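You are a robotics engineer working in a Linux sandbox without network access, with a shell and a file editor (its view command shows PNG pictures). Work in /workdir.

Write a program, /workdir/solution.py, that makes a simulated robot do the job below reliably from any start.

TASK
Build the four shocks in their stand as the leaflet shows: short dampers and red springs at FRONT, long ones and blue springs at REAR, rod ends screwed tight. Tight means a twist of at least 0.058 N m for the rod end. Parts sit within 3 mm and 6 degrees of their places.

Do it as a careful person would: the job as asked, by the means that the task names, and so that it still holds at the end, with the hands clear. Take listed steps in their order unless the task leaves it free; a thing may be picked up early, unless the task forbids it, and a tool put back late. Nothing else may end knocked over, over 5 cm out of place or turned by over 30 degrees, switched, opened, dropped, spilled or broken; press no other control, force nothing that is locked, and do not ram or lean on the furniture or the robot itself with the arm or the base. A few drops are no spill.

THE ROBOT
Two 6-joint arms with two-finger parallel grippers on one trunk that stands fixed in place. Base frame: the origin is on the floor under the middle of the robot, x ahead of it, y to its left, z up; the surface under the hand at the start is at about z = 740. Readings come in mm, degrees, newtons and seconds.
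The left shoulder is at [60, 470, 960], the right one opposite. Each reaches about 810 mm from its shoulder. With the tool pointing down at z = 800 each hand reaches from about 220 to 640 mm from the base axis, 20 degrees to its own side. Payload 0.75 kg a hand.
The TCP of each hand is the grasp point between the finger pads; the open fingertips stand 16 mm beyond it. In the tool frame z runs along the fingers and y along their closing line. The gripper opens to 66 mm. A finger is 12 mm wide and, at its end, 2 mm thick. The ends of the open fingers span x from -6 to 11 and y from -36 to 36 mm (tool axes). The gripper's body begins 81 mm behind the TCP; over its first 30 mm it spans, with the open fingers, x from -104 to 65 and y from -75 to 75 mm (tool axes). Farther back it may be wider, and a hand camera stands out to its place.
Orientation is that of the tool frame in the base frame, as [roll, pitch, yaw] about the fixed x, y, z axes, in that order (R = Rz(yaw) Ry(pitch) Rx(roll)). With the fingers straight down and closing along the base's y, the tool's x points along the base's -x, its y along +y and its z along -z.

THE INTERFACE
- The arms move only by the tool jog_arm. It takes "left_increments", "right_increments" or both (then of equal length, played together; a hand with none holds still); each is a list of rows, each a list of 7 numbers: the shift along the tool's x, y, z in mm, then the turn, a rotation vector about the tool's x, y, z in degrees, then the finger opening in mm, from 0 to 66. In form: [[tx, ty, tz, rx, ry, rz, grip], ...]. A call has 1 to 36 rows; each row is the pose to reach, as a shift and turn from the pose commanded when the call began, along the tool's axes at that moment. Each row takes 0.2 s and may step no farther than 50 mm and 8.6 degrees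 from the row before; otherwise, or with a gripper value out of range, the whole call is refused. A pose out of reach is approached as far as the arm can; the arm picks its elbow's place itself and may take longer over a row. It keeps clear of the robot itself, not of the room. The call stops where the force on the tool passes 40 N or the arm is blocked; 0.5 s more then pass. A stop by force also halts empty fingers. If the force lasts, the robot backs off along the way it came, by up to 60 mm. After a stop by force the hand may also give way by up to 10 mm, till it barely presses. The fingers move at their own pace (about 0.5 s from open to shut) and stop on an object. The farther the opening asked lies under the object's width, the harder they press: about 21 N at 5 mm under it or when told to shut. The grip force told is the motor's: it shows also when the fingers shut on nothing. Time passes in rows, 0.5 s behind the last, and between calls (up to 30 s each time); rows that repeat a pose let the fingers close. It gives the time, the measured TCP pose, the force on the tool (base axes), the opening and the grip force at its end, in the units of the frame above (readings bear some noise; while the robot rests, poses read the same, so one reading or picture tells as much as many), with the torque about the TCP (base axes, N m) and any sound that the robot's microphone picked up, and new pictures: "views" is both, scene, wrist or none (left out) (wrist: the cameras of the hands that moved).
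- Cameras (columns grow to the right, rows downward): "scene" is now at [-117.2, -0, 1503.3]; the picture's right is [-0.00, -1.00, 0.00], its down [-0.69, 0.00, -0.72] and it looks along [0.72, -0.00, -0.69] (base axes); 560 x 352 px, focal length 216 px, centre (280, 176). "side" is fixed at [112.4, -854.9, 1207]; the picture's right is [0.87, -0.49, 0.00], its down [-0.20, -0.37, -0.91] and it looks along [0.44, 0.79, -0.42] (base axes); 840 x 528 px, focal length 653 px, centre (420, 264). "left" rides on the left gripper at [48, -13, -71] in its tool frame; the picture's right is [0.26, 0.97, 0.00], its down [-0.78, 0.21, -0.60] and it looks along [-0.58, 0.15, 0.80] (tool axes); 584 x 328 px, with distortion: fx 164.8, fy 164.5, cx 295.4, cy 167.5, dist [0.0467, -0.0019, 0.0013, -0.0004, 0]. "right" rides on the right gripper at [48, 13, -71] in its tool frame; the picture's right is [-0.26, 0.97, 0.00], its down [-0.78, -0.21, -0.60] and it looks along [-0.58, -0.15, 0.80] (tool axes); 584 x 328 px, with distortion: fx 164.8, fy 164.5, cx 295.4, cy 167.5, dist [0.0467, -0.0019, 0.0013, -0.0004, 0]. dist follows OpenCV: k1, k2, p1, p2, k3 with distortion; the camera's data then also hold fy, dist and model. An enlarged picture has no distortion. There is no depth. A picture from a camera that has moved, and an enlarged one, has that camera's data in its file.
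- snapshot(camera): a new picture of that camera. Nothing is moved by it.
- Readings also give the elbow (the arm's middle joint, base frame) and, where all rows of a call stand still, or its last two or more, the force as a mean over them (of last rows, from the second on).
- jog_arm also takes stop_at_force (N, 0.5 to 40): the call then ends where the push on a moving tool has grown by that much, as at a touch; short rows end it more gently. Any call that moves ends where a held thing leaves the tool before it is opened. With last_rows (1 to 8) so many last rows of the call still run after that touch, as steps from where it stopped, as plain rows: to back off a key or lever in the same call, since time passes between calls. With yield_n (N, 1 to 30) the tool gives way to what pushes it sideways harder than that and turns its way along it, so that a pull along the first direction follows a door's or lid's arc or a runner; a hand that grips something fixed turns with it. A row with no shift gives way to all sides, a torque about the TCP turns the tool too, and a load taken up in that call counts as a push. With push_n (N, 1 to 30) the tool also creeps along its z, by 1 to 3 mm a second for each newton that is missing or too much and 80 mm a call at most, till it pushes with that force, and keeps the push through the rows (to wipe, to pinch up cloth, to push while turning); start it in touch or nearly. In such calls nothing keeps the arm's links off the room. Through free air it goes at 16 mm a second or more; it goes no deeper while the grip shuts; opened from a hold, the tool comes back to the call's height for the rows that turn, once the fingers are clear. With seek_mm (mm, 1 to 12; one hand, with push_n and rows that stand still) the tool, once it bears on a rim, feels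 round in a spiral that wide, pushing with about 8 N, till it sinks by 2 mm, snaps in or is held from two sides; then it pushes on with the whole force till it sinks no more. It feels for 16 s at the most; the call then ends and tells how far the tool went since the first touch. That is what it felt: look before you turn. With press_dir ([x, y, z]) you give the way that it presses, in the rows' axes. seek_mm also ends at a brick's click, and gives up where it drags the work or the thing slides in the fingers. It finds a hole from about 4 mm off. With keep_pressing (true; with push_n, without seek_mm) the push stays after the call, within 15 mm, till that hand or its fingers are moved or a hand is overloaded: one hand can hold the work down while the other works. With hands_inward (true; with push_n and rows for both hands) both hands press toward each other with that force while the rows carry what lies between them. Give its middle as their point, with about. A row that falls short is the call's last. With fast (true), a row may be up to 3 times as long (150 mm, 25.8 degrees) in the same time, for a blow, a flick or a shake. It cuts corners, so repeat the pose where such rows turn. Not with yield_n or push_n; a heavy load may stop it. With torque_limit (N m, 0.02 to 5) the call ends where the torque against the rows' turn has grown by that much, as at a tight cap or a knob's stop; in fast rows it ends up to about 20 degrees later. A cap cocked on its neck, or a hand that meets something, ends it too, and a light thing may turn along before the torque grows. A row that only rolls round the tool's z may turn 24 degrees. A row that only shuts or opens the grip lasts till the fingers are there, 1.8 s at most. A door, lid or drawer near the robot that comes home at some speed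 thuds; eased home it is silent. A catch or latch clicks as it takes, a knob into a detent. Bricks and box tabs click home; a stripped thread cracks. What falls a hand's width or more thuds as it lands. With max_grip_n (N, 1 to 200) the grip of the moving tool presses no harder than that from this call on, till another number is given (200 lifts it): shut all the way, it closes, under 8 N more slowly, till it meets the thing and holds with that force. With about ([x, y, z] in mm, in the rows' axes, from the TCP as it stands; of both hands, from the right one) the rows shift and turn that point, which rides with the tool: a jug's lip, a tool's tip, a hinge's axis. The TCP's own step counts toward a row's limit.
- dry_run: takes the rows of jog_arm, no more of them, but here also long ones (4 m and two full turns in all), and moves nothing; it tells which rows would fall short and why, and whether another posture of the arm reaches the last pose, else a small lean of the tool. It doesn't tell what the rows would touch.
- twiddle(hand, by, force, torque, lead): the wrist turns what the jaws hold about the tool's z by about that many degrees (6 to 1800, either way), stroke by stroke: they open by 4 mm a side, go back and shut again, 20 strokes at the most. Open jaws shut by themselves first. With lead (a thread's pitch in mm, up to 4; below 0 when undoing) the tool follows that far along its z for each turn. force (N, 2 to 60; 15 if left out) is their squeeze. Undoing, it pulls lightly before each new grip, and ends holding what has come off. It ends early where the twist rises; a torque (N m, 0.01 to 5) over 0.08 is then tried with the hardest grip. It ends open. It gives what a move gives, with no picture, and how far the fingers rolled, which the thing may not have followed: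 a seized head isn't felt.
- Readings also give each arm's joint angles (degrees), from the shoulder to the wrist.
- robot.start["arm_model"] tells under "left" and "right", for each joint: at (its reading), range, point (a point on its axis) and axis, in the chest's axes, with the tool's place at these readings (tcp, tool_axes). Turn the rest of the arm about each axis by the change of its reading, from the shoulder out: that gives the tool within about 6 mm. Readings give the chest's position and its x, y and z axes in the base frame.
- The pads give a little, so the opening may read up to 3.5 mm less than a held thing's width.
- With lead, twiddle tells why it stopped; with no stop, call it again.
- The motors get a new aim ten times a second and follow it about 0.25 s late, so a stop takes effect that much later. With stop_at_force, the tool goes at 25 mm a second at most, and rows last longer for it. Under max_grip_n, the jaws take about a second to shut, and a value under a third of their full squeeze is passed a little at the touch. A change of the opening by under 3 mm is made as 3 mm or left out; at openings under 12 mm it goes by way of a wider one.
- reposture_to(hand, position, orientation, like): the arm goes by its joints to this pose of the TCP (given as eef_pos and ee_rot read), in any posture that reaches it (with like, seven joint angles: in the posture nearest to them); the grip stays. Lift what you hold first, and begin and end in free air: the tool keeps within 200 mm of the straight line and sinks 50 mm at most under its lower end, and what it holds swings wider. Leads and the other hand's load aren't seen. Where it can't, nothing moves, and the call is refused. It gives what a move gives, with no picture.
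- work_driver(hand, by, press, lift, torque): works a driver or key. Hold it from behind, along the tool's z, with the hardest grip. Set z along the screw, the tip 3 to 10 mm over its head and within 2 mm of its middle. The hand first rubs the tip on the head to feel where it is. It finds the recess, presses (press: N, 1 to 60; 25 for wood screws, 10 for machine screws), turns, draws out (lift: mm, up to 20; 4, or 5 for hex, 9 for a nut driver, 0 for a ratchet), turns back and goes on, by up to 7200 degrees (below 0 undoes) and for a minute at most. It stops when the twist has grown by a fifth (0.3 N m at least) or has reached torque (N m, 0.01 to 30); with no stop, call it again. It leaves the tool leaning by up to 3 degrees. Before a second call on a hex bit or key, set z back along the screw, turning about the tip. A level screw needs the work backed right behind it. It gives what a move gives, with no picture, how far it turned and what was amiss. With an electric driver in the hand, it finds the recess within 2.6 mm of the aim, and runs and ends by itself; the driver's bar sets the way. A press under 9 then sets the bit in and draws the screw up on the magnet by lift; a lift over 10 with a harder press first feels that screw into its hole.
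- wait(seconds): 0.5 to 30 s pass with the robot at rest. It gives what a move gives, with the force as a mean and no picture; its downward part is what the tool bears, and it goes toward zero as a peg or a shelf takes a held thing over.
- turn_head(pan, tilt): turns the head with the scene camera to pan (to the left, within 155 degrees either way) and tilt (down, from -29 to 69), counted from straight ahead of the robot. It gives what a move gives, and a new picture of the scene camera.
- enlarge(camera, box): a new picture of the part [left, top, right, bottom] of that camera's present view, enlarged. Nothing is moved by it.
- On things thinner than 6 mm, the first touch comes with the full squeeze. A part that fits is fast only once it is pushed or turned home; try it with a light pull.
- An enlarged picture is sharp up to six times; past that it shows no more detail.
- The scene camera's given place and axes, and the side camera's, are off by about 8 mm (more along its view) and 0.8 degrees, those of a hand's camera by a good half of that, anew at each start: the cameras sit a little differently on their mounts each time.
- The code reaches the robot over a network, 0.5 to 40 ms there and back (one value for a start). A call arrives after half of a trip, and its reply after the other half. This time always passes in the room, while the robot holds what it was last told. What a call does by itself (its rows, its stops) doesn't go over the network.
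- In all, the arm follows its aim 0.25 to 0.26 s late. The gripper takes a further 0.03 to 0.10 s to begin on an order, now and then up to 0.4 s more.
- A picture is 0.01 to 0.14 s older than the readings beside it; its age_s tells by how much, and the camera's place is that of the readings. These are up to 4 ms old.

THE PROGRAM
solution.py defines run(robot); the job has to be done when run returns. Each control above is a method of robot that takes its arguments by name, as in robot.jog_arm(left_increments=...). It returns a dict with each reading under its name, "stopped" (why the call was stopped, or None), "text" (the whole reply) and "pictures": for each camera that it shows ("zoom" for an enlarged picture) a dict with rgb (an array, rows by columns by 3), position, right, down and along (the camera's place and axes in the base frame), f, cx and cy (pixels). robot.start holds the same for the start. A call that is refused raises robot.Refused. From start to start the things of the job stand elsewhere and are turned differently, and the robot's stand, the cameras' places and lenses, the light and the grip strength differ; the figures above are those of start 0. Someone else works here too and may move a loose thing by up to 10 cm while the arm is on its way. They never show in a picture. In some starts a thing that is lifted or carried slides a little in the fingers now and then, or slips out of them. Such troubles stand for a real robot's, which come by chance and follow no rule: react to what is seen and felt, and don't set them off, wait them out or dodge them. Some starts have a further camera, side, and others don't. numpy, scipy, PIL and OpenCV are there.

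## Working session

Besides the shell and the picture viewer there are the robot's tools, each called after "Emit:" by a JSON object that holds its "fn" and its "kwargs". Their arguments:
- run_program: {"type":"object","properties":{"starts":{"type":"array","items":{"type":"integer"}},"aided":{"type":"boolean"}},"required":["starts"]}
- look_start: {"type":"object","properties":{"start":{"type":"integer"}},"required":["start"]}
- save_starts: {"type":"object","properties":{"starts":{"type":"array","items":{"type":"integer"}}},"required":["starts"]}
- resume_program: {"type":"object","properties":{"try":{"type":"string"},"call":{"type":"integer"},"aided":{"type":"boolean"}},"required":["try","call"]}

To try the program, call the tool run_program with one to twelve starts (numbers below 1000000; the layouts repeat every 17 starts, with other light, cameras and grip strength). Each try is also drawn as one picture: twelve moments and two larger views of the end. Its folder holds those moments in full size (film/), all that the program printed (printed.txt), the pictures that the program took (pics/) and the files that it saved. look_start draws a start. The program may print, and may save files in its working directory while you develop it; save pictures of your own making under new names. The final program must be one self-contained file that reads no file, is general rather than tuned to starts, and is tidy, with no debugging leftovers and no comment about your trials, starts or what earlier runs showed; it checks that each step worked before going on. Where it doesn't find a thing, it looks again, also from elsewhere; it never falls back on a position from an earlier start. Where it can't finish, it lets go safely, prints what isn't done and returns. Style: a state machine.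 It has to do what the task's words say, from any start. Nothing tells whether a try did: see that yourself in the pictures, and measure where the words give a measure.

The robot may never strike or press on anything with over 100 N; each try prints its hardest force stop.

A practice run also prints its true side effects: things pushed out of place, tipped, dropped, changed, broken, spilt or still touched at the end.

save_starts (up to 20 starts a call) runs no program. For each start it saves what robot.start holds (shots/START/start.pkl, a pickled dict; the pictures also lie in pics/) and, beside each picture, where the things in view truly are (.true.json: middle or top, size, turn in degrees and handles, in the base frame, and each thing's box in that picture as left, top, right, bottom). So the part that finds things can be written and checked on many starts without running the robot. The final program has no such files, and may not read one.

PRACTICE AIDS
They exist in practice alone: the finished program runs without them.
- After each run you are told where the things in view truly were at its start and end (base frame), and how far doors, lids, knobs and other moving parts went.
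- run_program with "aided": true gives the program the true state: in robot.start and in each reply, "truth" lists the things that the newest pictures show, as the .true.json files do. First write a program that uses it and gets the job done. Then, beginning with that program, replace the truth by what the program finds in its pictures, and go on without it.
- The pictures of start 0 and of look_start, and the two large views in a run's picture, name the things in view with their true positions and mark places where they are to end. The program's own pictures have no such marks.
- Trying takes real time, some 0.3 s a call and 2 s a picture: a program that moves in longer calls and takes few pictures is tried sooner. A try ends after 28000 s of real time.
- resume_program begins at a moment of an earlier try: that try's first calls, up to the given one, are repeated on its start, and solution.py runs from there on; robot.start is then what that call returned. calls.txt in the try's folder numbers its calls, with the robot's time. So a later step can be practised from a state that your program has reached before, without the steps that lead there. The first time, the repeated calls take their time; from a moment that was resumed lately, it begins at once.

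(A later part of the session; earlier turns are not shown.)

```bash
cd /workdir; cat src/d_parts.py; cat dev/hooks.py
```

```text
# ---------------------------------------------------------------- the parts and the gripper

def ring(radius, z, count=32):
    a = np.arange(count) * 360.0 / count
    return stack(radius * cos(a), radius * sin(a), z)


def lathe(*profile):
    """Corner points of a convex turned piece with these (radius, height) steps."""
    return np.concatenate([ring(radius, z) for radius, z in profile])


def eye(z, *profile):
    """A turned piece on edge at that height, with its bore along x."""
    return lathe(*profile)[:, ::-1] + z * Z


def patch(half_x, half_y, y):
    return np.array([[sx * half_x, y + sy * half_y, 0.0] for sx in (-1, 1) for sy in (-1, 1)])


def block(xs, ys, zs, step):
    """Points over the surface of a box."""
    axes = [np.linspace(low, high, int((high - low) / step) + 2) for low, high in (xs, ys, zs)]
    points = np.stack(np.meshgrid(*axes), -1).reshape(-1, 3)
    return points[((points == points.min(0)) | (points == points.max(0))).any(1)]


PAD = np.array([2.7, 0.0, 11.0])    # middle of the fingertips' pads in the tool frame
FINGER = np.array([[-68, -30, 26, 5, 31], [-40, -27, 26, 4, 29], [-20, -18, 18, 3, 19],
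                   [0, -9, 12, 1, 9], [16, -2, 8, 0, 2]], float)    # z, x from, x to, y from, y to
HAND = [((-40, 30), (-76, 76), (-108, -68)), ((-45, 28), (-32, 32), (-240, -108)),
        ((-117, -55), (-28, 28), (-152, -92)), ((36, 62), (-24, 24), (-90, -71))]
HAND_POINTS = np.concatenate([block(*box, step=24) for box in HAND])


def finger_points(gap, zs=(16, 12, 7, 1, -6, -14, -22, -31, -40, -54, -68)):
    x0, x1, y0, y1 = (np.interp(zs, FINGER[:, 0], column) for column in FINGER.T[1:])
    finger = np.concatenate([stack(x, y + gap / 2, zs) for x in (x0, (x0 + x1) / 2, x1) for y in (y0, y1)])
    return finger, finger * [1, -1, 1]


def gripper_points(gap):
    return np.concatenate([*finger_points(gap), HAND_POINTS])


def beyond(*excess):
    """Signed distance from a box, given how far a point lies outside it along each axis."""
    excess = stack(*excess)
    return norm(np.maximum(excess, 0)) + np.minimum(excess.max(-1), 0)


def gripper_distance(points, gap):
    """How far these points, given in the tool's frame, are from the hand."""
    x, y, z = points[..., 0], np.abs(points[..., 1]), points[..., 2]
    x0, x1, y0, y1 = (np.interp(z, FINGER[:, 0], column) for column in FINGER.T[1:])
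    boxes = [((x0, x1), (y0 + gap / 2, y1 + gap / 2), FINGER[[0, -1], 0])] + HAND
    return np.min([beyond(*(np.maximum(low - v, v - high) for v, (low, high) in zip((x, y, z), box))) for box in boxes], 0)


class Shape:
    """Convex pieces of one colour (None: known by edges alone), and covers that may hide some of their outline.

    On a creased shape the pieces are listed from the top down, and each also shows against those behind it.
    """

    def __init__(self, colour, pieces, covers=(), solid=True, creased=False):
        self.colour, self.pieces, self.covers = colour, list(pieces), list(covers)
        self.solid, self.creased, self.roughness = solid, creased, 0.06 if solid else 0.3


def damper_shape(neck, tab=False):
    pieces = [lathe((9.75, 35), (9.75, neck - 8.5), (6.7, neck - 6.2)), lathe((6.7, neck - 6.2), (5.8, neck))]
    if tab:
        pieces.append(np.array([[x * sx, y * sy, z] for x, y, z in ((3.1, 3.4, 0), (3.1, 6, 3.8), (3.1, 6, 14.7))
                                for sx in (-1, 1) for sy in (-1, 1)]))
    return Shape("black", pieces, [lathe((11.5, 14.7), (11.5, 24.5)), lathe((13, 28), (13, 35))])


CUP = Shape("white", [lathe((12.5, 7.9), (7.05, 14)), lathe((12.5, 3.8), (12.5, 7.9))], creased=True)
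CUP_EDGES = Shape(None, [ring(2.3, 14), ring(7.05, 14), *CUP.pieces, lathe((8.75, -0.1), (10, 3.8)), ring(8.75, -0.1)], creased=True)
STAND_TOP, RACK_TOP, BOARD_TOP = 25.5, 22.0, 13.8
SLOT_PLACES = 56.0 * np.array([1.5, 0.5, -0.5, -1.5])    # along the stand, from FRONT to REAR
STAND = [Shape("red", [patch(19, 12, 56)]), Shape("blue", [patch(19, 12, -56)]),
         Shape("black", [patch(3.9, 6.4, y) for y in SLOT_PLACES])]
ROD_END = Shape("black", [lathe((5.1, 0), (5.5, 0.4), (5.5, 9.7), (3.7, 13)),
                          eye(18, (6.1, -3.7), (7, -2.9), (7, 2.9), (6.1, 3.7))])


KINDS = ["damper", "spring", "cup", "rod end"]    # in the leaflet's order
TAB = 14.7


class Part:
    """A part with its foot at p and its axis along R's z; an eye's bore runs along R's x."""

    def __init__(self, kind, long=False, p=np.zeros(3), R=np.eye(3)):
        self.kind, self.p, self.R = kind, np.array(p, float), R
        self.round = kind in ("spring", "cup")
        self.long = long and kind in ("damper", "spring")
        self.extra = extra = 16.0 * self.long
        self.neck = neck = 73.0 + 12 * self.long
        # Outline as (radius, top) steps; height of its coloured middle; height, gap and opening of its grip.
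        self.steps, self.middle, self.waist, self.gaps, self.opening = {
            "damper": ([(6.5, TAB), (13, 35), (9.75, neck), (2, 108 + extra)], 14 + neck / 2, neck - 19, (16.5, 20), 30),
            "spring": ([(12.5, 58 + extra)], 29 + extra / 2, 44 + extra, (21.5, 25.5), 36),
            "cup": ([(12.5, 9), (9.5, 14)], 9, 9.2, (21.5, 25.5), 36),
            "rod end": ([(5.5, 11), (7, 25)], 9, 18.5, (6, 14.2), 26)}[kind]
        self.height, self.radius = self.steps[-1][1], max(self.steps)[0]
        self.shape = {"damper": damper_shape(neck), "cup": CUP, "rod end": ROD_END,
                      "spring": Shape("blue" if long else "red", [lathe((11.9, 0.3), (11.9, 57.7 + extra))], solid=False)}[kind]
        self.seat = None

    def __str__(self):
        return {"damper": ("short ", "long "), "spring": ("red ", "blue ")}.get(self.kind, [""])[self.long] + self.kind

    def detail(self, held=False):
        """The shape by which the part is measured; a standing damper's tab is hidden in its slot."""
        if self.kind == "damper" and (held or not self.upright()):
            return damper_shape(self.neck, tab=True)
        return CUP_EDGES if self.kind == "cup" else self.shape

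    def moved(self, p, R):
        part = copy.copy(self)
        part.p, part.R = np.array(p, float), R
        return part

    def hull(self):
        """Sets of points round the part as it stands, one for each step of its outline."""
        bottoms = [0] + [top for _, top in self.steps]
        return [lathe((radius, bottom), (radius, top)) @ self.R.T + self.p for (radius, top), bottom in zip(self.steps, bottoms)]

    def in_hand(self):
        return np.concatenate(self.moved(*self.seat).hull())

    def at(self, height):
        return self.p + height * self.R[:, 2]

    def ends(self):
        """The ends of the stretch by which the part is recognised."""
        return [self.at(35 * (self.kind == "damper" and self.upright())), self.at(min(self.height, self.neck))]

    def upright(self):
        return self.R[2, 2] > 0.9

    def beads(self):
        """The part as a row of balls: x, y, z and radius."""
        heights = np.linspace(4, self.height - 4, int(self.height / 8) + 1)
        return np.array([[*self.at(h), next(radius for radius, top in self.steps if top >= h)] for h in heights])

    def posts(self):
        """The part as upright posts: rows of x, y, radius and top."""
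        if self.upright():
            return [[*self.at(top)[:2], radius, self.at(top)[2]] for radius, top in self.steps]
        return [[x, y, radius, z + radius] for x, y, z, radius in self.beads()]

    def distance(self, other):
        a, b = self.beads()[:, None], other.beads()
        return (norm(a[..., :3] - b[..., :3]) - a[..., 3] - b[..., 3]).min()

    def rests(self):
        """The ways in which the part may rest, the usual one first: its middle's height over the floor, and attitudes."""
        def turned(tilt, period=360, roll=0):
            return rot_z(np.arange(0, period, 15.0)) @ rot_y(tilt) @ rot_z(roll)

        upright = np.eye(3)[None]
        return {"damper": [(self.middle - TAB, upright), (11.3, turned(95))],
                "spring": [(self.middle, upright), (12.5, turned(90))],
                "cup": [(self.middle, upright), (12.6, turned(45)), (12.5, turned(90)), (8.5, turned(130)), (5.0, rot_y(180)[None])],
                "rod end": [(self.middle, turned(0, 180)), (5.1, turned(95)), (6.2, turned(85, roll=90))]}[self.kind]

    def resting(self, point, R, height=None):
        """The part with that attitude and with its middle, or that height of its axis, at the point."""
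        return self.moved(point - (self.middle if height is None else height) * R[:, 2], R)

    def floor(self):
        pieces = [piece @ self.R.T + self.p for piece in ROD_END.pieces] if self.kind == "rod end" else self.hull()
        return max(np.concatenate(pieces)[:, 2].min(), 0.0)


class Slab:
    """A block on the mat; with a slope it leans back along its own x."""

    def __init__(self, middle, yaw, half, top, slope=0.0):
        self.middle, self.yaw, self.half, self.top, self.slope = middle * [1, 1, 0], yaw, half, top, slope

    def aside(self, points):
        u, v, z = np.moveaxis((points - self.middle) @ rot_z(self.yaw), -1, 0)
        return np.maximum(np.abs(u - self.slope * z) - self.half[0], np.abs(v) - self.half[1])

    def pegs(self):
        along = heading(self.yaw + 90)
        return [self.middle + y * along + (self.top + 6) * Z for y in (-63, -21, 21, 63) if self.top == BOARD_TOP]

    def corners(self):
        return np.concatenate([patch(*self.half, 0) + z * Z for z in (0, self.top)]) @ rot_z(self.yaw).T + self.middle


class Obstacles:
    """Everything on the mat as upright posts, slabs and the tops of pegs; higher is always clearer."""

    ROOM, PEG = 12.0, 2.2
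    TILES = stack(np.arange(5.0, 1000, 10)[:, None], np.arange(-795.0, 800, 10), 0)

    def __init__(self, posts, slabs, pegs=()):
        self.posts, self.slabs, self.pegs = np.array(posts, float).reshape(-1, 4), slabs, np.reshape(pegs, (-1, 3))
        self.tops = np.full(self.TILES.shape[:2], -np.inf)
        self.balls = [np.zeros((0, 4))]
        for x, y, radius, top in self.posts:
            self.balls += [stack(x, y, np.arange(top - radius, max(top - 48, 0), -6.0), radius),
                           np.c_[ring(radius, top, int(radius / 1.5)) + [x, y, 0], np.zeros(int(radius / 1.5))]]
            low, high = (self.tile(np.array([x, y]) + sign * (radius + self.ROOM)) for sign in (-1, 1))
            area = self.tops[low[0]:high[0] + 1, low[1]:high[1] + 1]
            np.maximum(area, top, out=area)
        self.balls = np.concatenate(self.balls)
        for slab in slabs:
            self.tops = np.maximum(self.tops, np.where(slab.aside(self.TILES) < self.ROOM + 7, slab.top, -np.inf))

    def tile(self, xy):
        return np.clip((xy + [0, 800]) // 10, 0, np.array(self.tops.shape) - 1).astype(int)

    def ceiling(self):
        return self.posts[:, 3].max(initial=131.0) + 14

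    def clearance(self, points, floor=0.0):
        """The least distance, up to ROOM, from each set of points to an obstacle that rises above the floor."""
        tile = self.tile(points[..., :2])
        close = points[..., 2] < self.tops[tile[..., 0], tile[..., 1]] + self.ROOM
        near, least = points[close], np.full(close.shape, self.ROOM)
        room = np.full(len(near), self.ROOM)
        for x, y, radius, top in self.posts:
            some = np.flatnonzero((np.abs(near[:, 0] - x) < radius + self.ROOM) & (np.abs(near[:, 1] - y) < radius + self.ROOM))
            room[some] = np.minimum(room[some], beyond(norm(near[some, :2] - [x, y]) - radius, near[some, 2] - top))
        for slab in self.slabs:
            if slab.top > floor + 3:
                room = np.minimum(room, beyond(slab.aside(near), near[:, 2] - slab.top))
        least[close] = room
        return least.min(-1)

    def room(self, p, R, gap, floor=0.0):
        """The clearance of the hand at each pose; thin posts are also checked against its solid shape."""
        balls = self.balls[norm(self.balls[:, :2] - p[:, :2].mean(0)) < 220 + norm(np.ptp(p, axis=0))]
        local = (balls[:, :3] - p[:, None]) @ R
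        close = (np.abs(local[..., 1]) < 95) & (np.abs(local[..., 0] + 24) < 115) & (local[..., 2] < 35)
        least = np.full(close.shape, self.ROOM)
        least[close] = gripper_distance(local[close], gap) - np.broadcast_to(balls[:, 3], close.shape)[close]
        return np.minimum(least.min(-1, initial=self.ROOM), self.clearance(gripper_points(gap) @ R.mT + p[:, None], floor))

    def peg_room(self, p, R, gap):
        """The clearance of the pegs from the fingers and from the space that these sweep as they close."""
        local = (np.r_[self.pegs - 2 * Z, self.pegs - 5 * Z] - p[:, None]) @ R
        local[..., 1] = np.maximum(np.abs(local[..., 1]), gap / 2 + 1)
        return (gripper_distance(local, gap) - self.PEG).min(-1, initial=self.ROOM)


import pickle,time,os,sys,traceback,zlib
np.set_printoptions(precision=1,suppress=True,linewidth=200)
NOTES=[]; PICS={}; TRACE=[]; STROKES=[]; DEV={}
def _f(x):
    if isinstance(x,(float,np.floating)): return '%.2f'%x if abs(x)<1 else '%.1f'%x
    if isinstance(x,np.ndarray): return '('+','.join('%.1f'%v for v in x.ravel())+')'
    return str(x)
def note(*a):
    NOTES.append(' '.join(map(_f,a))); open('notes.txt','a').write(NOTES[-1]+'\n')
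def trace(x): TRACE.append(x)
def traced():
    t=[x for x in TRACE if x[2]<2.5][:1]+TRACE[-1:]; n=len(TRACE); TRACE.clear(); return '%d:'%n+''.join(map(_f,t))
def roll(A): return np.array(A.reply[A.side+'_wrist_torque'])@A.forward(A.q)[1][:,2]
TW=[]
def twisted(A,t): TW.append('%d'%round(100*t)); DEV.setdefault('tw',[]).append((len(STROKES),t,A.reply[A.side+'_wrist_torque'],A.reply[A.side+'_contact_force'],A.gap,azimuth(A.pose()[1]),leaning(A.pose()[1])))
def stroked(A,start,now,error,gap,stopped): STROKES.append('%.0f>%.0f e%.1f g%.1f/%.1f t%s%s'%(start,now,error,gap,A.gap,','.join(TW),' MET' if stopped else '')); TW.clear()
def strokes():
    t='\n   '+' | '.join(STROKES); STROKES.clear(); return t
def dump(v):
    return dict(v.__dict__,rgb=cv2.imencode('.jpg',np.clip(v.rgb,0,255).astype(np.uint8),[1,96,cv2.IMWRITE_JPEG_SAMPLING_FACTOR,cv2.IMWRITE_JPEG_SAMPLING_FACTOR_444])[1],blocked=cv2.imencode('.png',(v.blocked>.5).astype(np.uint8))[1],maps={})
def keep(name,v,shape=None,p=None,R=None):
    PICS['%d h%d %s'%(len(PICS),DEV['job'].hops,name)]=(dump(v),None if shape is None else outline(v,shape,p,R)[0]@R.T+p,(p,R))
def shot(job,views):
    for v in views: keep('pano',v)
    note('  parts',' '.join('%s%s(%d,%d,%d)'%(short(p),'' if p.upright() else '_',*p.at(p.height/2)) for p in job.bench.loose))
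def short(p):
    c={'damper':'d','spring':'s','cup':'c','rod end':'e'}[p.kind]; return c.upper() if p.long else c
def describe(h):
    f=lambda R:'%d/%d'%(round(azimuth(R)),round(atan2(-R[2,0],-R[2,2])))
    return '%s%s(%d,%d) %s %s>%s%s c%.0f @%d'%(short(h.part),'' if h.part.upright() else '_',*h.part.at(h.part.waist)[:2],h.arm.side[0].upper()+('P%d'%h.pinch if h.pinch else ''),f(h.part.R@h.grasp),f(h.goal.R@h.grasp),'#%d'%h.slot if h.slot is not None else '(%d,%d)'%tuple(h.goal.at(h.goal.waist)[:2])+'_'*(not h.goal.upright()),h.cost,DEV['robot'].n)
class Count:
    def __init__(s,robot,n=0): s.r=robot; s.n=n; s.start=robot.start; s.Refused=robot.Refused
    def __getattr__(s,k):
        f=getattr(s.__dict__['r'],k)
        def g(**a):
            s.n+=1; r=f(**a)
            if r.get('stopped'): note('STOPPED',s.n,str(r['stopped'])[:150],[x.name for x in traceback.extract_stack()[-7:-1]])
            for l in r.get('text','').split('\n'):
                if l.lower().startswith(('sound','heard')) or 'sound' in l.split(':')[0]: note('SOUND',s.n,l[:100],[x.name for x in traceback.extract_stack()[-5:-1]])
            return r
        return g
def checkpoint(job):
    robot=DEV['robot']
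    class Pk(pickle.Pickler):
        def persistent_id(s,o): return 'robot' if o is robot else o.__name__ if isinstance(o,type) and globals().get(o.__name__) is o and o.__module__==Count.__module__ else None
    for A in job.arms: A.reply={k:v for k,v in A.reply.items() if k!='pictures'}
    with open('ck%d.pkl'%(job.hops+1),'wb') as f: Pk(f).dump((robot.n,job))
def restore(path,robot):
    class Up(pickle.Unpickler):
        def persistent_load(s,k): return robot if k=='robot' else globals()[k]
    robot.n,obj=Up(open(path,'rb')).load()
    if not getattr(obj.bench,'deck',0): obj.bench.deck=[Slab(np.mean([arm.calibration[12:15] for arm in obj.arms], 0), 0, (190, 620), 96)]
    return obj
RESUME=None; UNTIL=999
_choose=Job.choose
def _ch(self):
    if self.hops>=UNTIL: checkpoint(self); return self.finish
    return _choose(self)
_ch.__name__='choose'; Job.choose=_ch
def run(robot):
    robot=DEV['robot']=Count(robot); t=time.time()
    try:
        job=DEV['job']=restore(RESUME,robot) if RESUME else Job(robot)
        job.run(job.choose if RESUME else job.calibrate)
    except Exception: note('CRASH',traceback.format_exc()[-700:])
    finally:
        pickle.dump((PICS,DEV.get('tw',[])),open('log.pkl','wb'))
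        print('hops',DEV['job'].hops,'calls',robot.n,'%.0f s cpu %.0f'%(time.time()-t,time.process_time()),[n[8:90] for n in NOTES if n.startswith('TROUBLE')][:6],[n[:110] for n in NOTES if n.startswith(('STOPPED','SOUND'))][:4],[n for n in NOTES if n.startswith('CRASH')])
```

```bash
cd /workdir; cat src/c_arm.py
```

```text
# ---------------------------------------------------------------- arms

class Arm:
    """One arm: its kinematics, their calibration, and moves that allow for the joints' friction.

    Joint vectors hold waist, shoulder, elbow, forearm roll, wrist pitch and wrist roll.
    """

    # Standard errors of the joint zeros, the camera's seat, the base's place, the links' flex and the base's tilt.
    DOUBT = np.r_[[3.0] * 6, [4.0] * 3, [0.5] * 3, 50.0, 50.0, 10.0, [1.0] * 3, 0.3, 0.3]
    # Per joint: lag = sag + sag per load + direction * (play + play per load), and how far each term is in doubt.
    FRICTION = np.array([[0, 0, 0.15, 0], [0, -1.65, 0.15, 1.15], [0, -0.3, 0.2, 0.2],
                         [0, -0.8, 0.2, 0.1], [0, -0.3, 0.2, 0.1], [0, 0, 0.2, 0]])
    FRICTION_DOUBT = np.outer([0.05, 0.3, 0.15, 0.12, 0.12, 0.08], [0.7, 1.0, 0.5, 0.7])

    def __init__(self, robot, side):
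        self.robot, self.side = robot, side
        start = robot.start
        model = start["arm_model"][side]
        used = [0, 1, 3, 4, 5, 6]
        shoulder, elbow, wrist = np.array(model["point"])[[1, 3, 5]]
        self.shoulder = shoulder + start["chest position"]
        self.lengths = norm(np.array([elbow - shoulder, wrist - elbow, model["tcp"] - wrist]))
        bend = angle(elbow - shoulder, Z) * np.sign((elbow - shoulder)[:2] @ (wrist - shoulder)[:2]) - model["at"][1]
        self.mirror = model["axis"][0][2]
        self.signs = np.array([self.mirror, 1, 1, self.mirror, 1, self.mirror])
        self.zeros = np.array([0, bend, -bend, 0, 0, 0])
        self.limits = np.array(model["range"])[used] + self.zeros[:, None]
        self.limits[2, 0], self.limits[4, 0] = 4.0, 2.0
        self.used = used
        self.calibration = np.zeros(len(self.DOUBT))
        self.sightings = []
        self.held, self.adrift = None, True
        self.drift = np.zeros(6)
        self.read(start)
        self.aim = self.forward(self.q)
        self.grip = self.gap
        camera, (p, R) = View(start["pictures"][side]), self.aim
        self.camera_seat = R.T @ (camera.p - p), R.T @ camera.R
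        self.friction = self.FRICTION.copy()
        self.friction_doubt = np.array([np.diag(row ** 2) for row in self.FRICTION_DOUBT])

    # --- kinematics as the motors read them

    def chain(self, q):
        upper = rot_z(q[..., 0]) @ rot_y(q[..., 1])
        fore = upper @ rot_y(q[..., 2])
        R = fore @ rot_z(q[..., 3]) @ rot_y(q[..., 4]) @ rot_z(q[..., 5])
        elbow = self.shoulder + self.lengths[0] * upper[..., 2]
        wrist = elbow + self.lengths[1] * fore[..., 2]
        return elbow, wrist, wrist + self.lengths[2] * R[..., 2], R

    def forward(self, q):
        return self.chain(q)[2:]

    def inverse(self, p, R):
        a, b, c = self.lengths
        d = p - c * R[..., 2] - self.shoulder
        elbow = np.degrees(np.arccos(np.clip((dot(d, d) - a * a - b * b) / (2 * a * b), -1, 1)))
        waist = atan2(d[..., 1], d[..., 0])
        shoulder = atan2(norm(d[..., :2]), d[..., 2]) - atan2(b * sin(elbow), a + b * cos(elbow))
        M = (rot_z(waist) @ rot_y(shoulder + elbow)).mT @ R
        return stack(waist, shoulder, elbow, atan2(M[..., 1, 2], M[..., 0, 2]),
                     atan2(norm(M[..., :2, 2]), M[..., 2, 2]), atan2(M[..., 2, 1], -M[..., 2, 0]))

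    def load(self, q):
        """Gravity's lever on each joint, about 1 at full stretch."""
        elbow, wrist, p, R = self.chain(q)
        out, middle, moment = heading(q[..., 0]), (wrist + p) / 2, np.cross(R[..., 2], -Z)
        return stack(0, dot(middle - self.shoulder, out) / 600, dot(middle - elbow, out) / 350,
                     dot(moment, unit(wrist - elbow)), dot(moment, (R @ rot_z(-q[..., 5]))[..., 1]), 0)

    # --- calibrated kinematics

    def flex(self, q, c):
        return c[:6] + np.r_[0, c[15], c[16], c[17], c[17], 0] * self.load(q)

    def to_world(self, p, c):
        return self.shoulder + (p - self.shoulder) @ rot([c[18], c[19], 0]).T + c[12:15] - MAT_HEIGHT * Z

    def model_pose(self, q, c):
        p, R = self.forward(q + self.flex(q, c))
        return self.to_world(p, c), rot([c[18], c[19], 0]) @ R

    def camera_in_tool(self, c=None):
        c = self.calibration if c is None else c
        return self.camera_seat[0] + c[6:9], rot(c[9:12]) @ self.camera_seat[1]

    def pose(self):
        """The hand's true pose in the world."""
        p, R = self.model_pose(self.q, self.calibration)
        return p + self.drift[:3], rot(self.drift[3:]) @ R

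    def camera(self):
        (p, R), (seat, axes) = self.pose(), self.camera_in_tool()
        return p + R @ seat, R @ axes

    def joints(self, p, R):
        """The joint readings at which the hand truly has this pose."""
        c = self.calibration
        tilt = rot([c[18], c[19], 0]).T
        place = self.shoulder + (p - self.drift[:3] + MAT_HEIGHT * Z - c[12:15] - self.shoulder) @ tilt.T
        q = self.inverse(place, tilt @ rot(-self.drift[3:]) @ R)
        return q - self.flex(q - c[:6], c)

    def links(self, q):
        """Points along the arm's two links, in the world."""
        elbow, wrist = self.chain(q)[:2]
        return self.to_world(np.r_[np.linspace(self.shoulder, elbow, 6), np.linspace(elbow, wrist, 8)], self.calibration)

    def margin(self, q):
        """Degrees left to the nearest joint limit or singular posture."""
        return np.minimum(q - self.limits[:, 0], self.limits[:, 1] - q).min(-1)

    def calibrate(self):
        def misfit(c):
            seat, axes = self.camera_in_tool(c)
            rows = [c / self.DOUBT]
            for q, seen_p, seen_R, errors in self.sightings:
                p, R = self.model_pose(q, c)
                rows.append(np.r_[seen_p - p - R @ seat, rotvec(seen_R @ (R @ axes).T)]
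                            / np.hypot(errors, [0.3, 0.3, 0.3, 0.08, 0.08, 0.08]))
            return np.concatenate(rows)

        fit = least_squares(misfit, self.calibration, loss="soft_l1", f_scale=2.0, x_scale=self.DOUBT, max_nfev=15)
        self.calibration, self.drift = fit.x, np.zeros(6)
        return np.abs(fit.fun[len(fit.x):]).reshape(-1, 6).max(1)

    # --- readings and pictures

    def read(self, reply):
        """Takes the joint angles from a reply, made finer by the pose that it gives."""
        q = np.array(reply[self.side + "_joint angles"])[self.used] * self.signs + self.zeros
        seen_p = np.array(reply[self.side + "_eef_pos"])
        seen_R = Rotation.from_euler("xyz", reply[self.side + "_ee_rot"], degrees=True).as_matrix()

        def misfit(joints):
            p, R = self.forward(joints)
            return np.r_[(seen_p - p) / 0.06, rotvec(seen_R @ R.T) / 0.04, (q - joints) / 0.04]

        error = misfit(q)
        slope = np.array([error - misfit(q + 0.01 * e) for e in np.eye(6)]).T / 0.01
        self.q = q + np.linalg.lstsq(slope, error, rcond=None)[0]
        self.gap = reply[self.side + "_finger_gap"]
        self.reply = reply

    def placed(self, picture, mat=None):
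        """The picture as a view in the world; the pose read with it brings the joints up to date."""
        view = View(picture, mat)
        R = view.R @ self.camera_seat[1].T
        p = view.p - R @ self.camera_seat[0]
        self.q = self.q + wrap(self.inverse(p, R) - self.inverse(*self.forward(self.q)))
        view.p, view.R = self.camera()
        self.hide_fingers(view)
        return view

    def hide_fingers(self, view):
        p, R = self.pose()
        for finger in finger_points(self.gap, zs=(16, 0, -20, -40, -54)):
            view.block(finger @ R.T + p, 0.6 * view.scale(p))

    def look(self, doubt=1.0):
        """A wide picture; where it shows the grid, the hand's pose is corrected by it."""
        view = self.placed(self.robot.snapshot(camera=self.side)["pictures"][self.side])
        view.errors = GridLocator(view).locate(doubt)
        if view.errors is not None and doubt <= 1:
            p, R = self.camera()
            known = np.array([0.6, 0.6, 0.6, 0.15, 0.15, 0.15]) ** 2
            gain = known / (known + view.errors ** 2)
            turn = gain[3:] * rotvec(view.R @ R.T)
            shift = gain[:3] * (view.p - p) + np.cross(np.radians(turn), self.pose()[0] - p)
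            self.drift = self.drift + np.r_[shift, turn]
            view.p, view.R = self.camera()
        return view

    def enlarged(self, wide, middle, half):
        middle = np.clip(middle, half, wide.size - half)
        box = [int(round(x)) for x in np.r_[middle - half, middle + half]]
        return self.placed(self.robot.enlarge(camera=self.side, box=box)["pictures"]["zoom"], wide.mat).lit_like(wide)

    def zoom(self, wide, points, margin=6.0, most=6.0):
        """An enlarged picture that holds these world points with a margin (mm) round them."""
        points = np.atleast_2d(points)
        wide.p, wide.R = self.camera()
        local = (points - wide.p) @ wide.R
        uv = wide.pixels(local)
        pad = margin * wide.focal[0] / max(local[:, 2].min(), 20.0)
        middle = (uv.min(0) + uv.max(0)) / 2
        half = wide.size / 2 * np.clip(((np.ptp(uv, axis=0) + 2 * pad) / wide.size).max(), 1 / most, 0.9)
        view = self.enlarged(wide, middle, half)
        view.demand = 0.25
        return view

    def panorama(self, power=4.2):
        """The half of the wide view that the shut fingers leave free, stitched from enlarged pictures."""
        wide = self.placed(self.robot.snapshot(camera=self.side)["pictures"][self.side])
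        focal, half = power * wide.focal[0], wide.size / (2 * power)
        size = (focal * np.array([3.0, 1.1])).astype(int)
        lens = np.array([[focal, 0, 1.5 * focal], [0, focal, focal], [0, 0, 1]])
        rgb, best = np.zeros((size[1], size[0], 3), np.float32), np.zeros(size[::-1], np.uint8)
        inland = np.minimum.outer(*(np.minimum(np.arange(n), np.arange(n)[::-1]) for n in wide.size[::-1])).astype(np.uint8)
        for v in np.linspace(half[1], wide.centre[1] - 0.5 * half[1], 3):
            for u in np.linspace(1.25 * half[0], wide.size[0] - 1.25 * half[0], 5):
                tile = self.enlarged(wide, np.array([u, v]), half)
                (fx, fy), (cx, cy) = tile.focal, tile.centre
                warp = lens @ self.camera()[1].T @ tile.R @ np.linalg.inv([[fx, 0, cx], [0, fy, cy], [0, 0, 1]])
                depth = cv2.warpPerspective(inland, warp, size)
                rgb[depth > best] = cv2.warpPerspective(tile.rgb, warp, size)[depth > best]
                best = np.maximum(best, depth)
        p, R = self.camera()
        view = View(dict(rgb=rgb, f=focal, cx=lens[0, 2] + 0.5, cy=lens[1, 2] + 0.5, position=p,
                         right=R[:, 0], down=R[:, 1], along=R[:, 2]), wide.mat)
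        view.blocked[best < 2] = 1
        self.hide_fingers(view)
        view.errors = GridLocator(view).locate(1.0)
        return view

    # --- moves

    def lag_terms(self, q, direction):
        load = self.load(q)
        return np.c_[np.ones(6), load, direction, direction * np.abs(load)]

    def lag(self, q, direction):
        """How far the command has to lead the joints while they slide that way (0: stay put)."""
        return (self.friction * self.lag_terms(q, direction)).sum(1)

    def jitter(self, turning=True):
        """Standard error, in each joint, of the aim that the motors get; it is less while the aim does not turn."""
        p, R = self.forward(self.q)
        shaken = [self.inverse(p + 0.3 * e, R) for e in np.eye(3)] + [self.inverse(p, rot(0.25 * turning * e) @ R) for e in np.eye(3)]
        return norm(wrap(np.array(shaken) - self.inverse(p, R)).T)

    def learn_friction(self, lag, direction, pushed):
        terms, jitter = self.lag_terms(self.q, direction), self.jitter()
        for j in np.flatnonzero(pushed):
            doubt = self.friction_doubt[j] + np.diag((0.06 * self.FRICTION_DOUBT[j]) ** 2)
            variance = terms[j] @ doubt @ terms[j] + jitter[j] ** 2 + 0.06 ** 2
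            surprise = lag[j] - self.friction[j] @ terms[j]
            gain = doubt @ terms[j] / (variance * max(1.0, surprise ** 2 / variance / 4))
            self.friction[j] += gain * surprise
            self.friction_doubt[j] = doubt - np.outer(gain, terms[j] @ doubt)

    def send(self, commands):
        """Plays (joints, opening) commands, one a row, with rows put between those too far apart."""
        poses, (p0, R0) = [], self.aim
        for q, grip in commands:
            p, R = self.forward(np.clip(q, self.limits[:, 0] + 0.05, self.limits[:, 1] - 0.05))
            turn = rotvec(R0.T @ R)
            steps = int(max(norm(p - p0) / 48, norm(turn) / 8.4)) + 1
            poses += [(p0 + (p - p0) * k / steps, R0 @ rot(turn * k / steps), grip) for k in range(1, steps + 1)]
            p0, R0 = p, R
        while poses:
            count = len(poses) if len(poses) <= 36 else min(36, len(poses) - 6)
            (p0, R0), batch, poses = self.aim, poses[:count], poses[count:]
            far = [k for k, pose in enumerate(batch) if norm(rotvec(R0.T @ pose[1])) > 150]
            if far:
                batch, poses = batch[:far[0]], batch[far[0]:] + poses
            rows = [[*map(float, np.r_[R0.T @ (p - p0), rotvec(R0.T @ R)]), min(float(grip), 66.0)] for p, R, grip in batch]
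            reply = self.robot.jog_arm(**{self.side + "_increments": rows})
            self.aim, self.grip = batch[-1][:2], batch[-1][2]
            self.read(reply)
            p, R = self.forward(self.q)
            if reply["stopped"] or norm(p - self.aim[0]) > 70 or norm(rotvec(R @ self.aim[1].T)) > 14:
                self.aim, self.adrift = (p, R), True
                raise Trouble(f"the {self.side} arm was held up: {reply['stopped'] or 'it fell short'}")

    def anchor(self, q):
        """Goes to a posture by an absolute command, after which the aim is known exactly."""
        p, R = self.forward(q)
        joints = np.zeros(7)
        joints[self.used] = (q - self.zeros) * self.signs
        self.read(self.robot.reposture_to(hand=self.side, position=p.tolist(), like=joints.tolist(),
                                          orientation=Rotation.from_matrix(R).as_euler("xyz", degrees=True).tolist()))
        self.aim, self.adrift = (p, R), False

    def regain(self):
        """After a stop the aim is not known: lifts the hand clear and anchors it there."""
        if self.adrift:
            self.shift(45 * Z)
            self.anchor(self.q + self.lag(self.q, np.zeros(6)))

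    def leading(self, path, grip):
        """The commands that draw the joints along these postures, and the way in which each joint slides last."""
        commands, last, direction = [], self.q, np.zeros(6)
        for q in path:
            step = q - last
            moving = np.abs(step) > 0.02
            direction = np.where(moving, np.sign(step), direction)
            last = np.where(moving, q, last)
            commands.append((q + self.lag(q, direction), grip))
        return commands, direction

    def glide(self, path, grip=None, dwell=3, free=True):
        """Follows a list of joint postures and ends with the command in the middle of the joints' play."""
        grip = self.grip if grip is None else grip
        (commands, direction), goal = self.leading(path, grip), path[-1]
        self.send(commands + commands[-1:] * dwell + [(goal + self.lag(goal, np.zeros(6)), grip)])
        if free:
            self.learn_friction(commands[-1][0] - self.q, direction, (direction != 0) & (np.abs(self.q - goal) < 2.5))

    def relax(self):
        """Takes off whatever force the hand exerts."""
        self.send([(self.q + self.lag(self.q, np.zeros(6)), self.grip)])

    def line(self, poses, step=25.0, start=None):
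        """Joint postures along straight pieces through these poses."""
        path, (p0, R0) = [], start or self.pose()
        for p, R in poses:
            turn = rotvec(R0.T @ R)
            steps = int(max(norm(p - p0) / step, norm(turn) / min(7.0, step))) + 1
            path += [self.joints(p0 + (p - p0) * k / steps, R0 @ rot(turn * k / steps)) for k in range(1, steps + 1)]
            p0, R0 = p, R
        return path

    def sweep(self, q0, q1):
        """Postures along a straight line in the joints."""
        steps = int(max(np.abs(q1 - q0) / [3.5, 3.5, 4, 5, 5, 6.5])) + 1
        return [q0 + (q1 - q0) * k / steps for k in range(1, steps + 1)]

    def cone(self, point, pad, R, turn):
        """Postures that turn the tool from R round the upright through the point, with that point of the tool on it."""
        return [self.joints(point - turned @ pad, turned) for turned in rot_z(np.linspace(0, turn, int(abs(turn) / 7) + 2)[1:]) @ R]

    def turn(self, path, limit, rows):
        """Turns what the fingers hold along the path, so many rows at a time, till its twist reaches the limit (N m).

        Returns whether it did; a thing that wedges the fingers open has reached it too.
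        """
        commands, gap = self.leading(path, 0)[0], self.gap
        for k in range(0, len(commands), rows):
            self.send(commands[k:k + rows])
            twist = -dot(self.reply[self.side + "_wrist_torque"], self.forward(self.q)[1][:, 2])
            twisted(self, twist)
            if twist > (limit if self.gap < gap + 0.9 else 0.7 * limit):
                return True
        return False

    def bulk(self):
        """Points over the hand and what it holds, in the tool's frame."""
        return np.concatenate([gripper_points(self.gap)] + ([self.held.in_hand()] if self.held else []))

    def over(self, p, R, ceiling):
        """The place straight over p at which the hand and what it holds clear the ceiling."""
        return p + max(ceiling - p[2] - (self.bulk() @ R[2]).min(), 0) * Z

    def rise(self, ceiling):
        p, R = self.pose()
        if self.over(p, R, ceiling)[2] > p[2] + 4:
            self.move(self.over(p, R, ceiling), R)

    def swing(self, p, R, ceiling, walls, grip=None):
        """Goes to a pose by the joints, with the shoulder raised wherever the way would dip under the ceiling or meet a wall."""
        path, bulk = np.array(self.sweep(self.q, self.joints(p, R))), self.bulk()
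        raised = np.zeros(len(path))
        for k, q in enumerate(path[:-1]):
            spare = min(20, 7 * (k + 1), 7 * (len(path) - 1 - k))
            while raised[k] < 40:
                place, axes = self.model_pose(q - raised[k] * np.eye(6)[1], self.calibration)
                points = bulk @ axes.T + place
                if points[:, 2].min() > ceiling + spare - 3 and walls.clearance(points) > spare / 2:
                    break
                raised[k] += 1
        apart = np.abs(np.subtract.outer(*[np.arange(len(path))] * 2))
        path[:-1, 1] -= (raised - 3 * apart).max(1)[:-1]
        self.glide(list(path), grip)

    def move(self, p, R, grip=None, step=25.0, free=True):
        self.glide(self.line([(p, R)], step), grip, free=free)

    def settle(self, p, R, within=0.4, tries=6, point=np.zeros(3), weights=(1, 1, 0.5)):
        """Corrects the pose until that point of the tool is within so many mm of its place."""
        for attempt in range(tries + 1):
            now_p, now_R = self.pose()
            error = norm((p + R @ point - now_p - now_R @ point) * weights)
            if attempt == tries or error < within and norm(rotvec(R @ now_R.T)) < 1.0:
                return error
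            self.move(p, R)

    def squeeze(self, opening):
        """Works the fingers alone; returns the gap that they come to."""
        self.read(self.robot.jog_arm(**{self.side + "_increments": [[0.0] * 6 + [min(float(opening), 66.0)]] * 2}))
        self.grip = opening
        return self.gap

    def spot(self, point):
        """Where that point of the tool is in the world."""
        p, R = self.pose()
        return p + R @ point

    def shift(self, step):
        """Shifts the command without turning it, which keeps the aim steady."""
        p, R = self.aim
        self.send([(self.inverse(p + step, R), self.grip)])

    def lower(self, point, entry, R, depth, clear=16.0):
        """Lowers a point of the tool onto entry and up to depth beyond it; returns how deep it got.

        The steps keep within the fan of directions in which no joint has to turn back.
        """
        out = unit((entry - self.shoulder) * [1, 1, 0])
        side = np.cross(Z, out)
        elbow, wrist = self.chain(self.joints(entry - R @ point, R))[:2]
        least, most = (link[2] / dot(link, out) for link in (wrist - elbow, wrist - self.shoulder))
        slant = min(-0.05, most - 0.15)
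        start = entry - R @ point + clear * (Z - slant * out) - 2.8 * side
        self.move(start + 8 * (Z - slant * out) - 3 * side, R)
        q = self.joints(start, R)
        sliding = np.sign(q - self.q) * [0, 0, 0, 1, 1, 1] + [1, 1, 1, 0, 0, 0]
        self.send([(q + self.lag(q, sliding), self.grip)] * 2)
        parked, last_aside, stalled, lowest = False, np.inf, 0.0, np.inf
        while True:
            offset = self.spot(point) - entry
            trace(offset @ np.array([out, side, Z]).T)
            height, aside = offset[2], -dot(offset, side)
            if height < lowest - 0.4:
                lowest, stalled = height, 0.0
            if height < -depth or stalled > (4.5 if height < 2 else 9):
                return -height
            down = np.clip(0.3 * abs(height), 1.0, 2.5)
            wide = dot(offset, out) + slant * max(height, 0)
            outward = np.clip(slant * down * (height > 0) - 0.45 * (wide - 0.2) * (height > 0), (least - 0.15) * down, most * down)
            if parked or height < 0.5:
                sideways = 0.0
            elif aside < 0.65:
                parked, sideways = True, -1.3
            else:
                sideways = np.clip(0.5 * (aside - 0.3), 0.2, 1.6) + 0.25 * (last_aside - aside < 0.1)
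            self.shift(outward * out + sideways * side - down * Z)
            last_aside, stalled = aside, stalled + down
```

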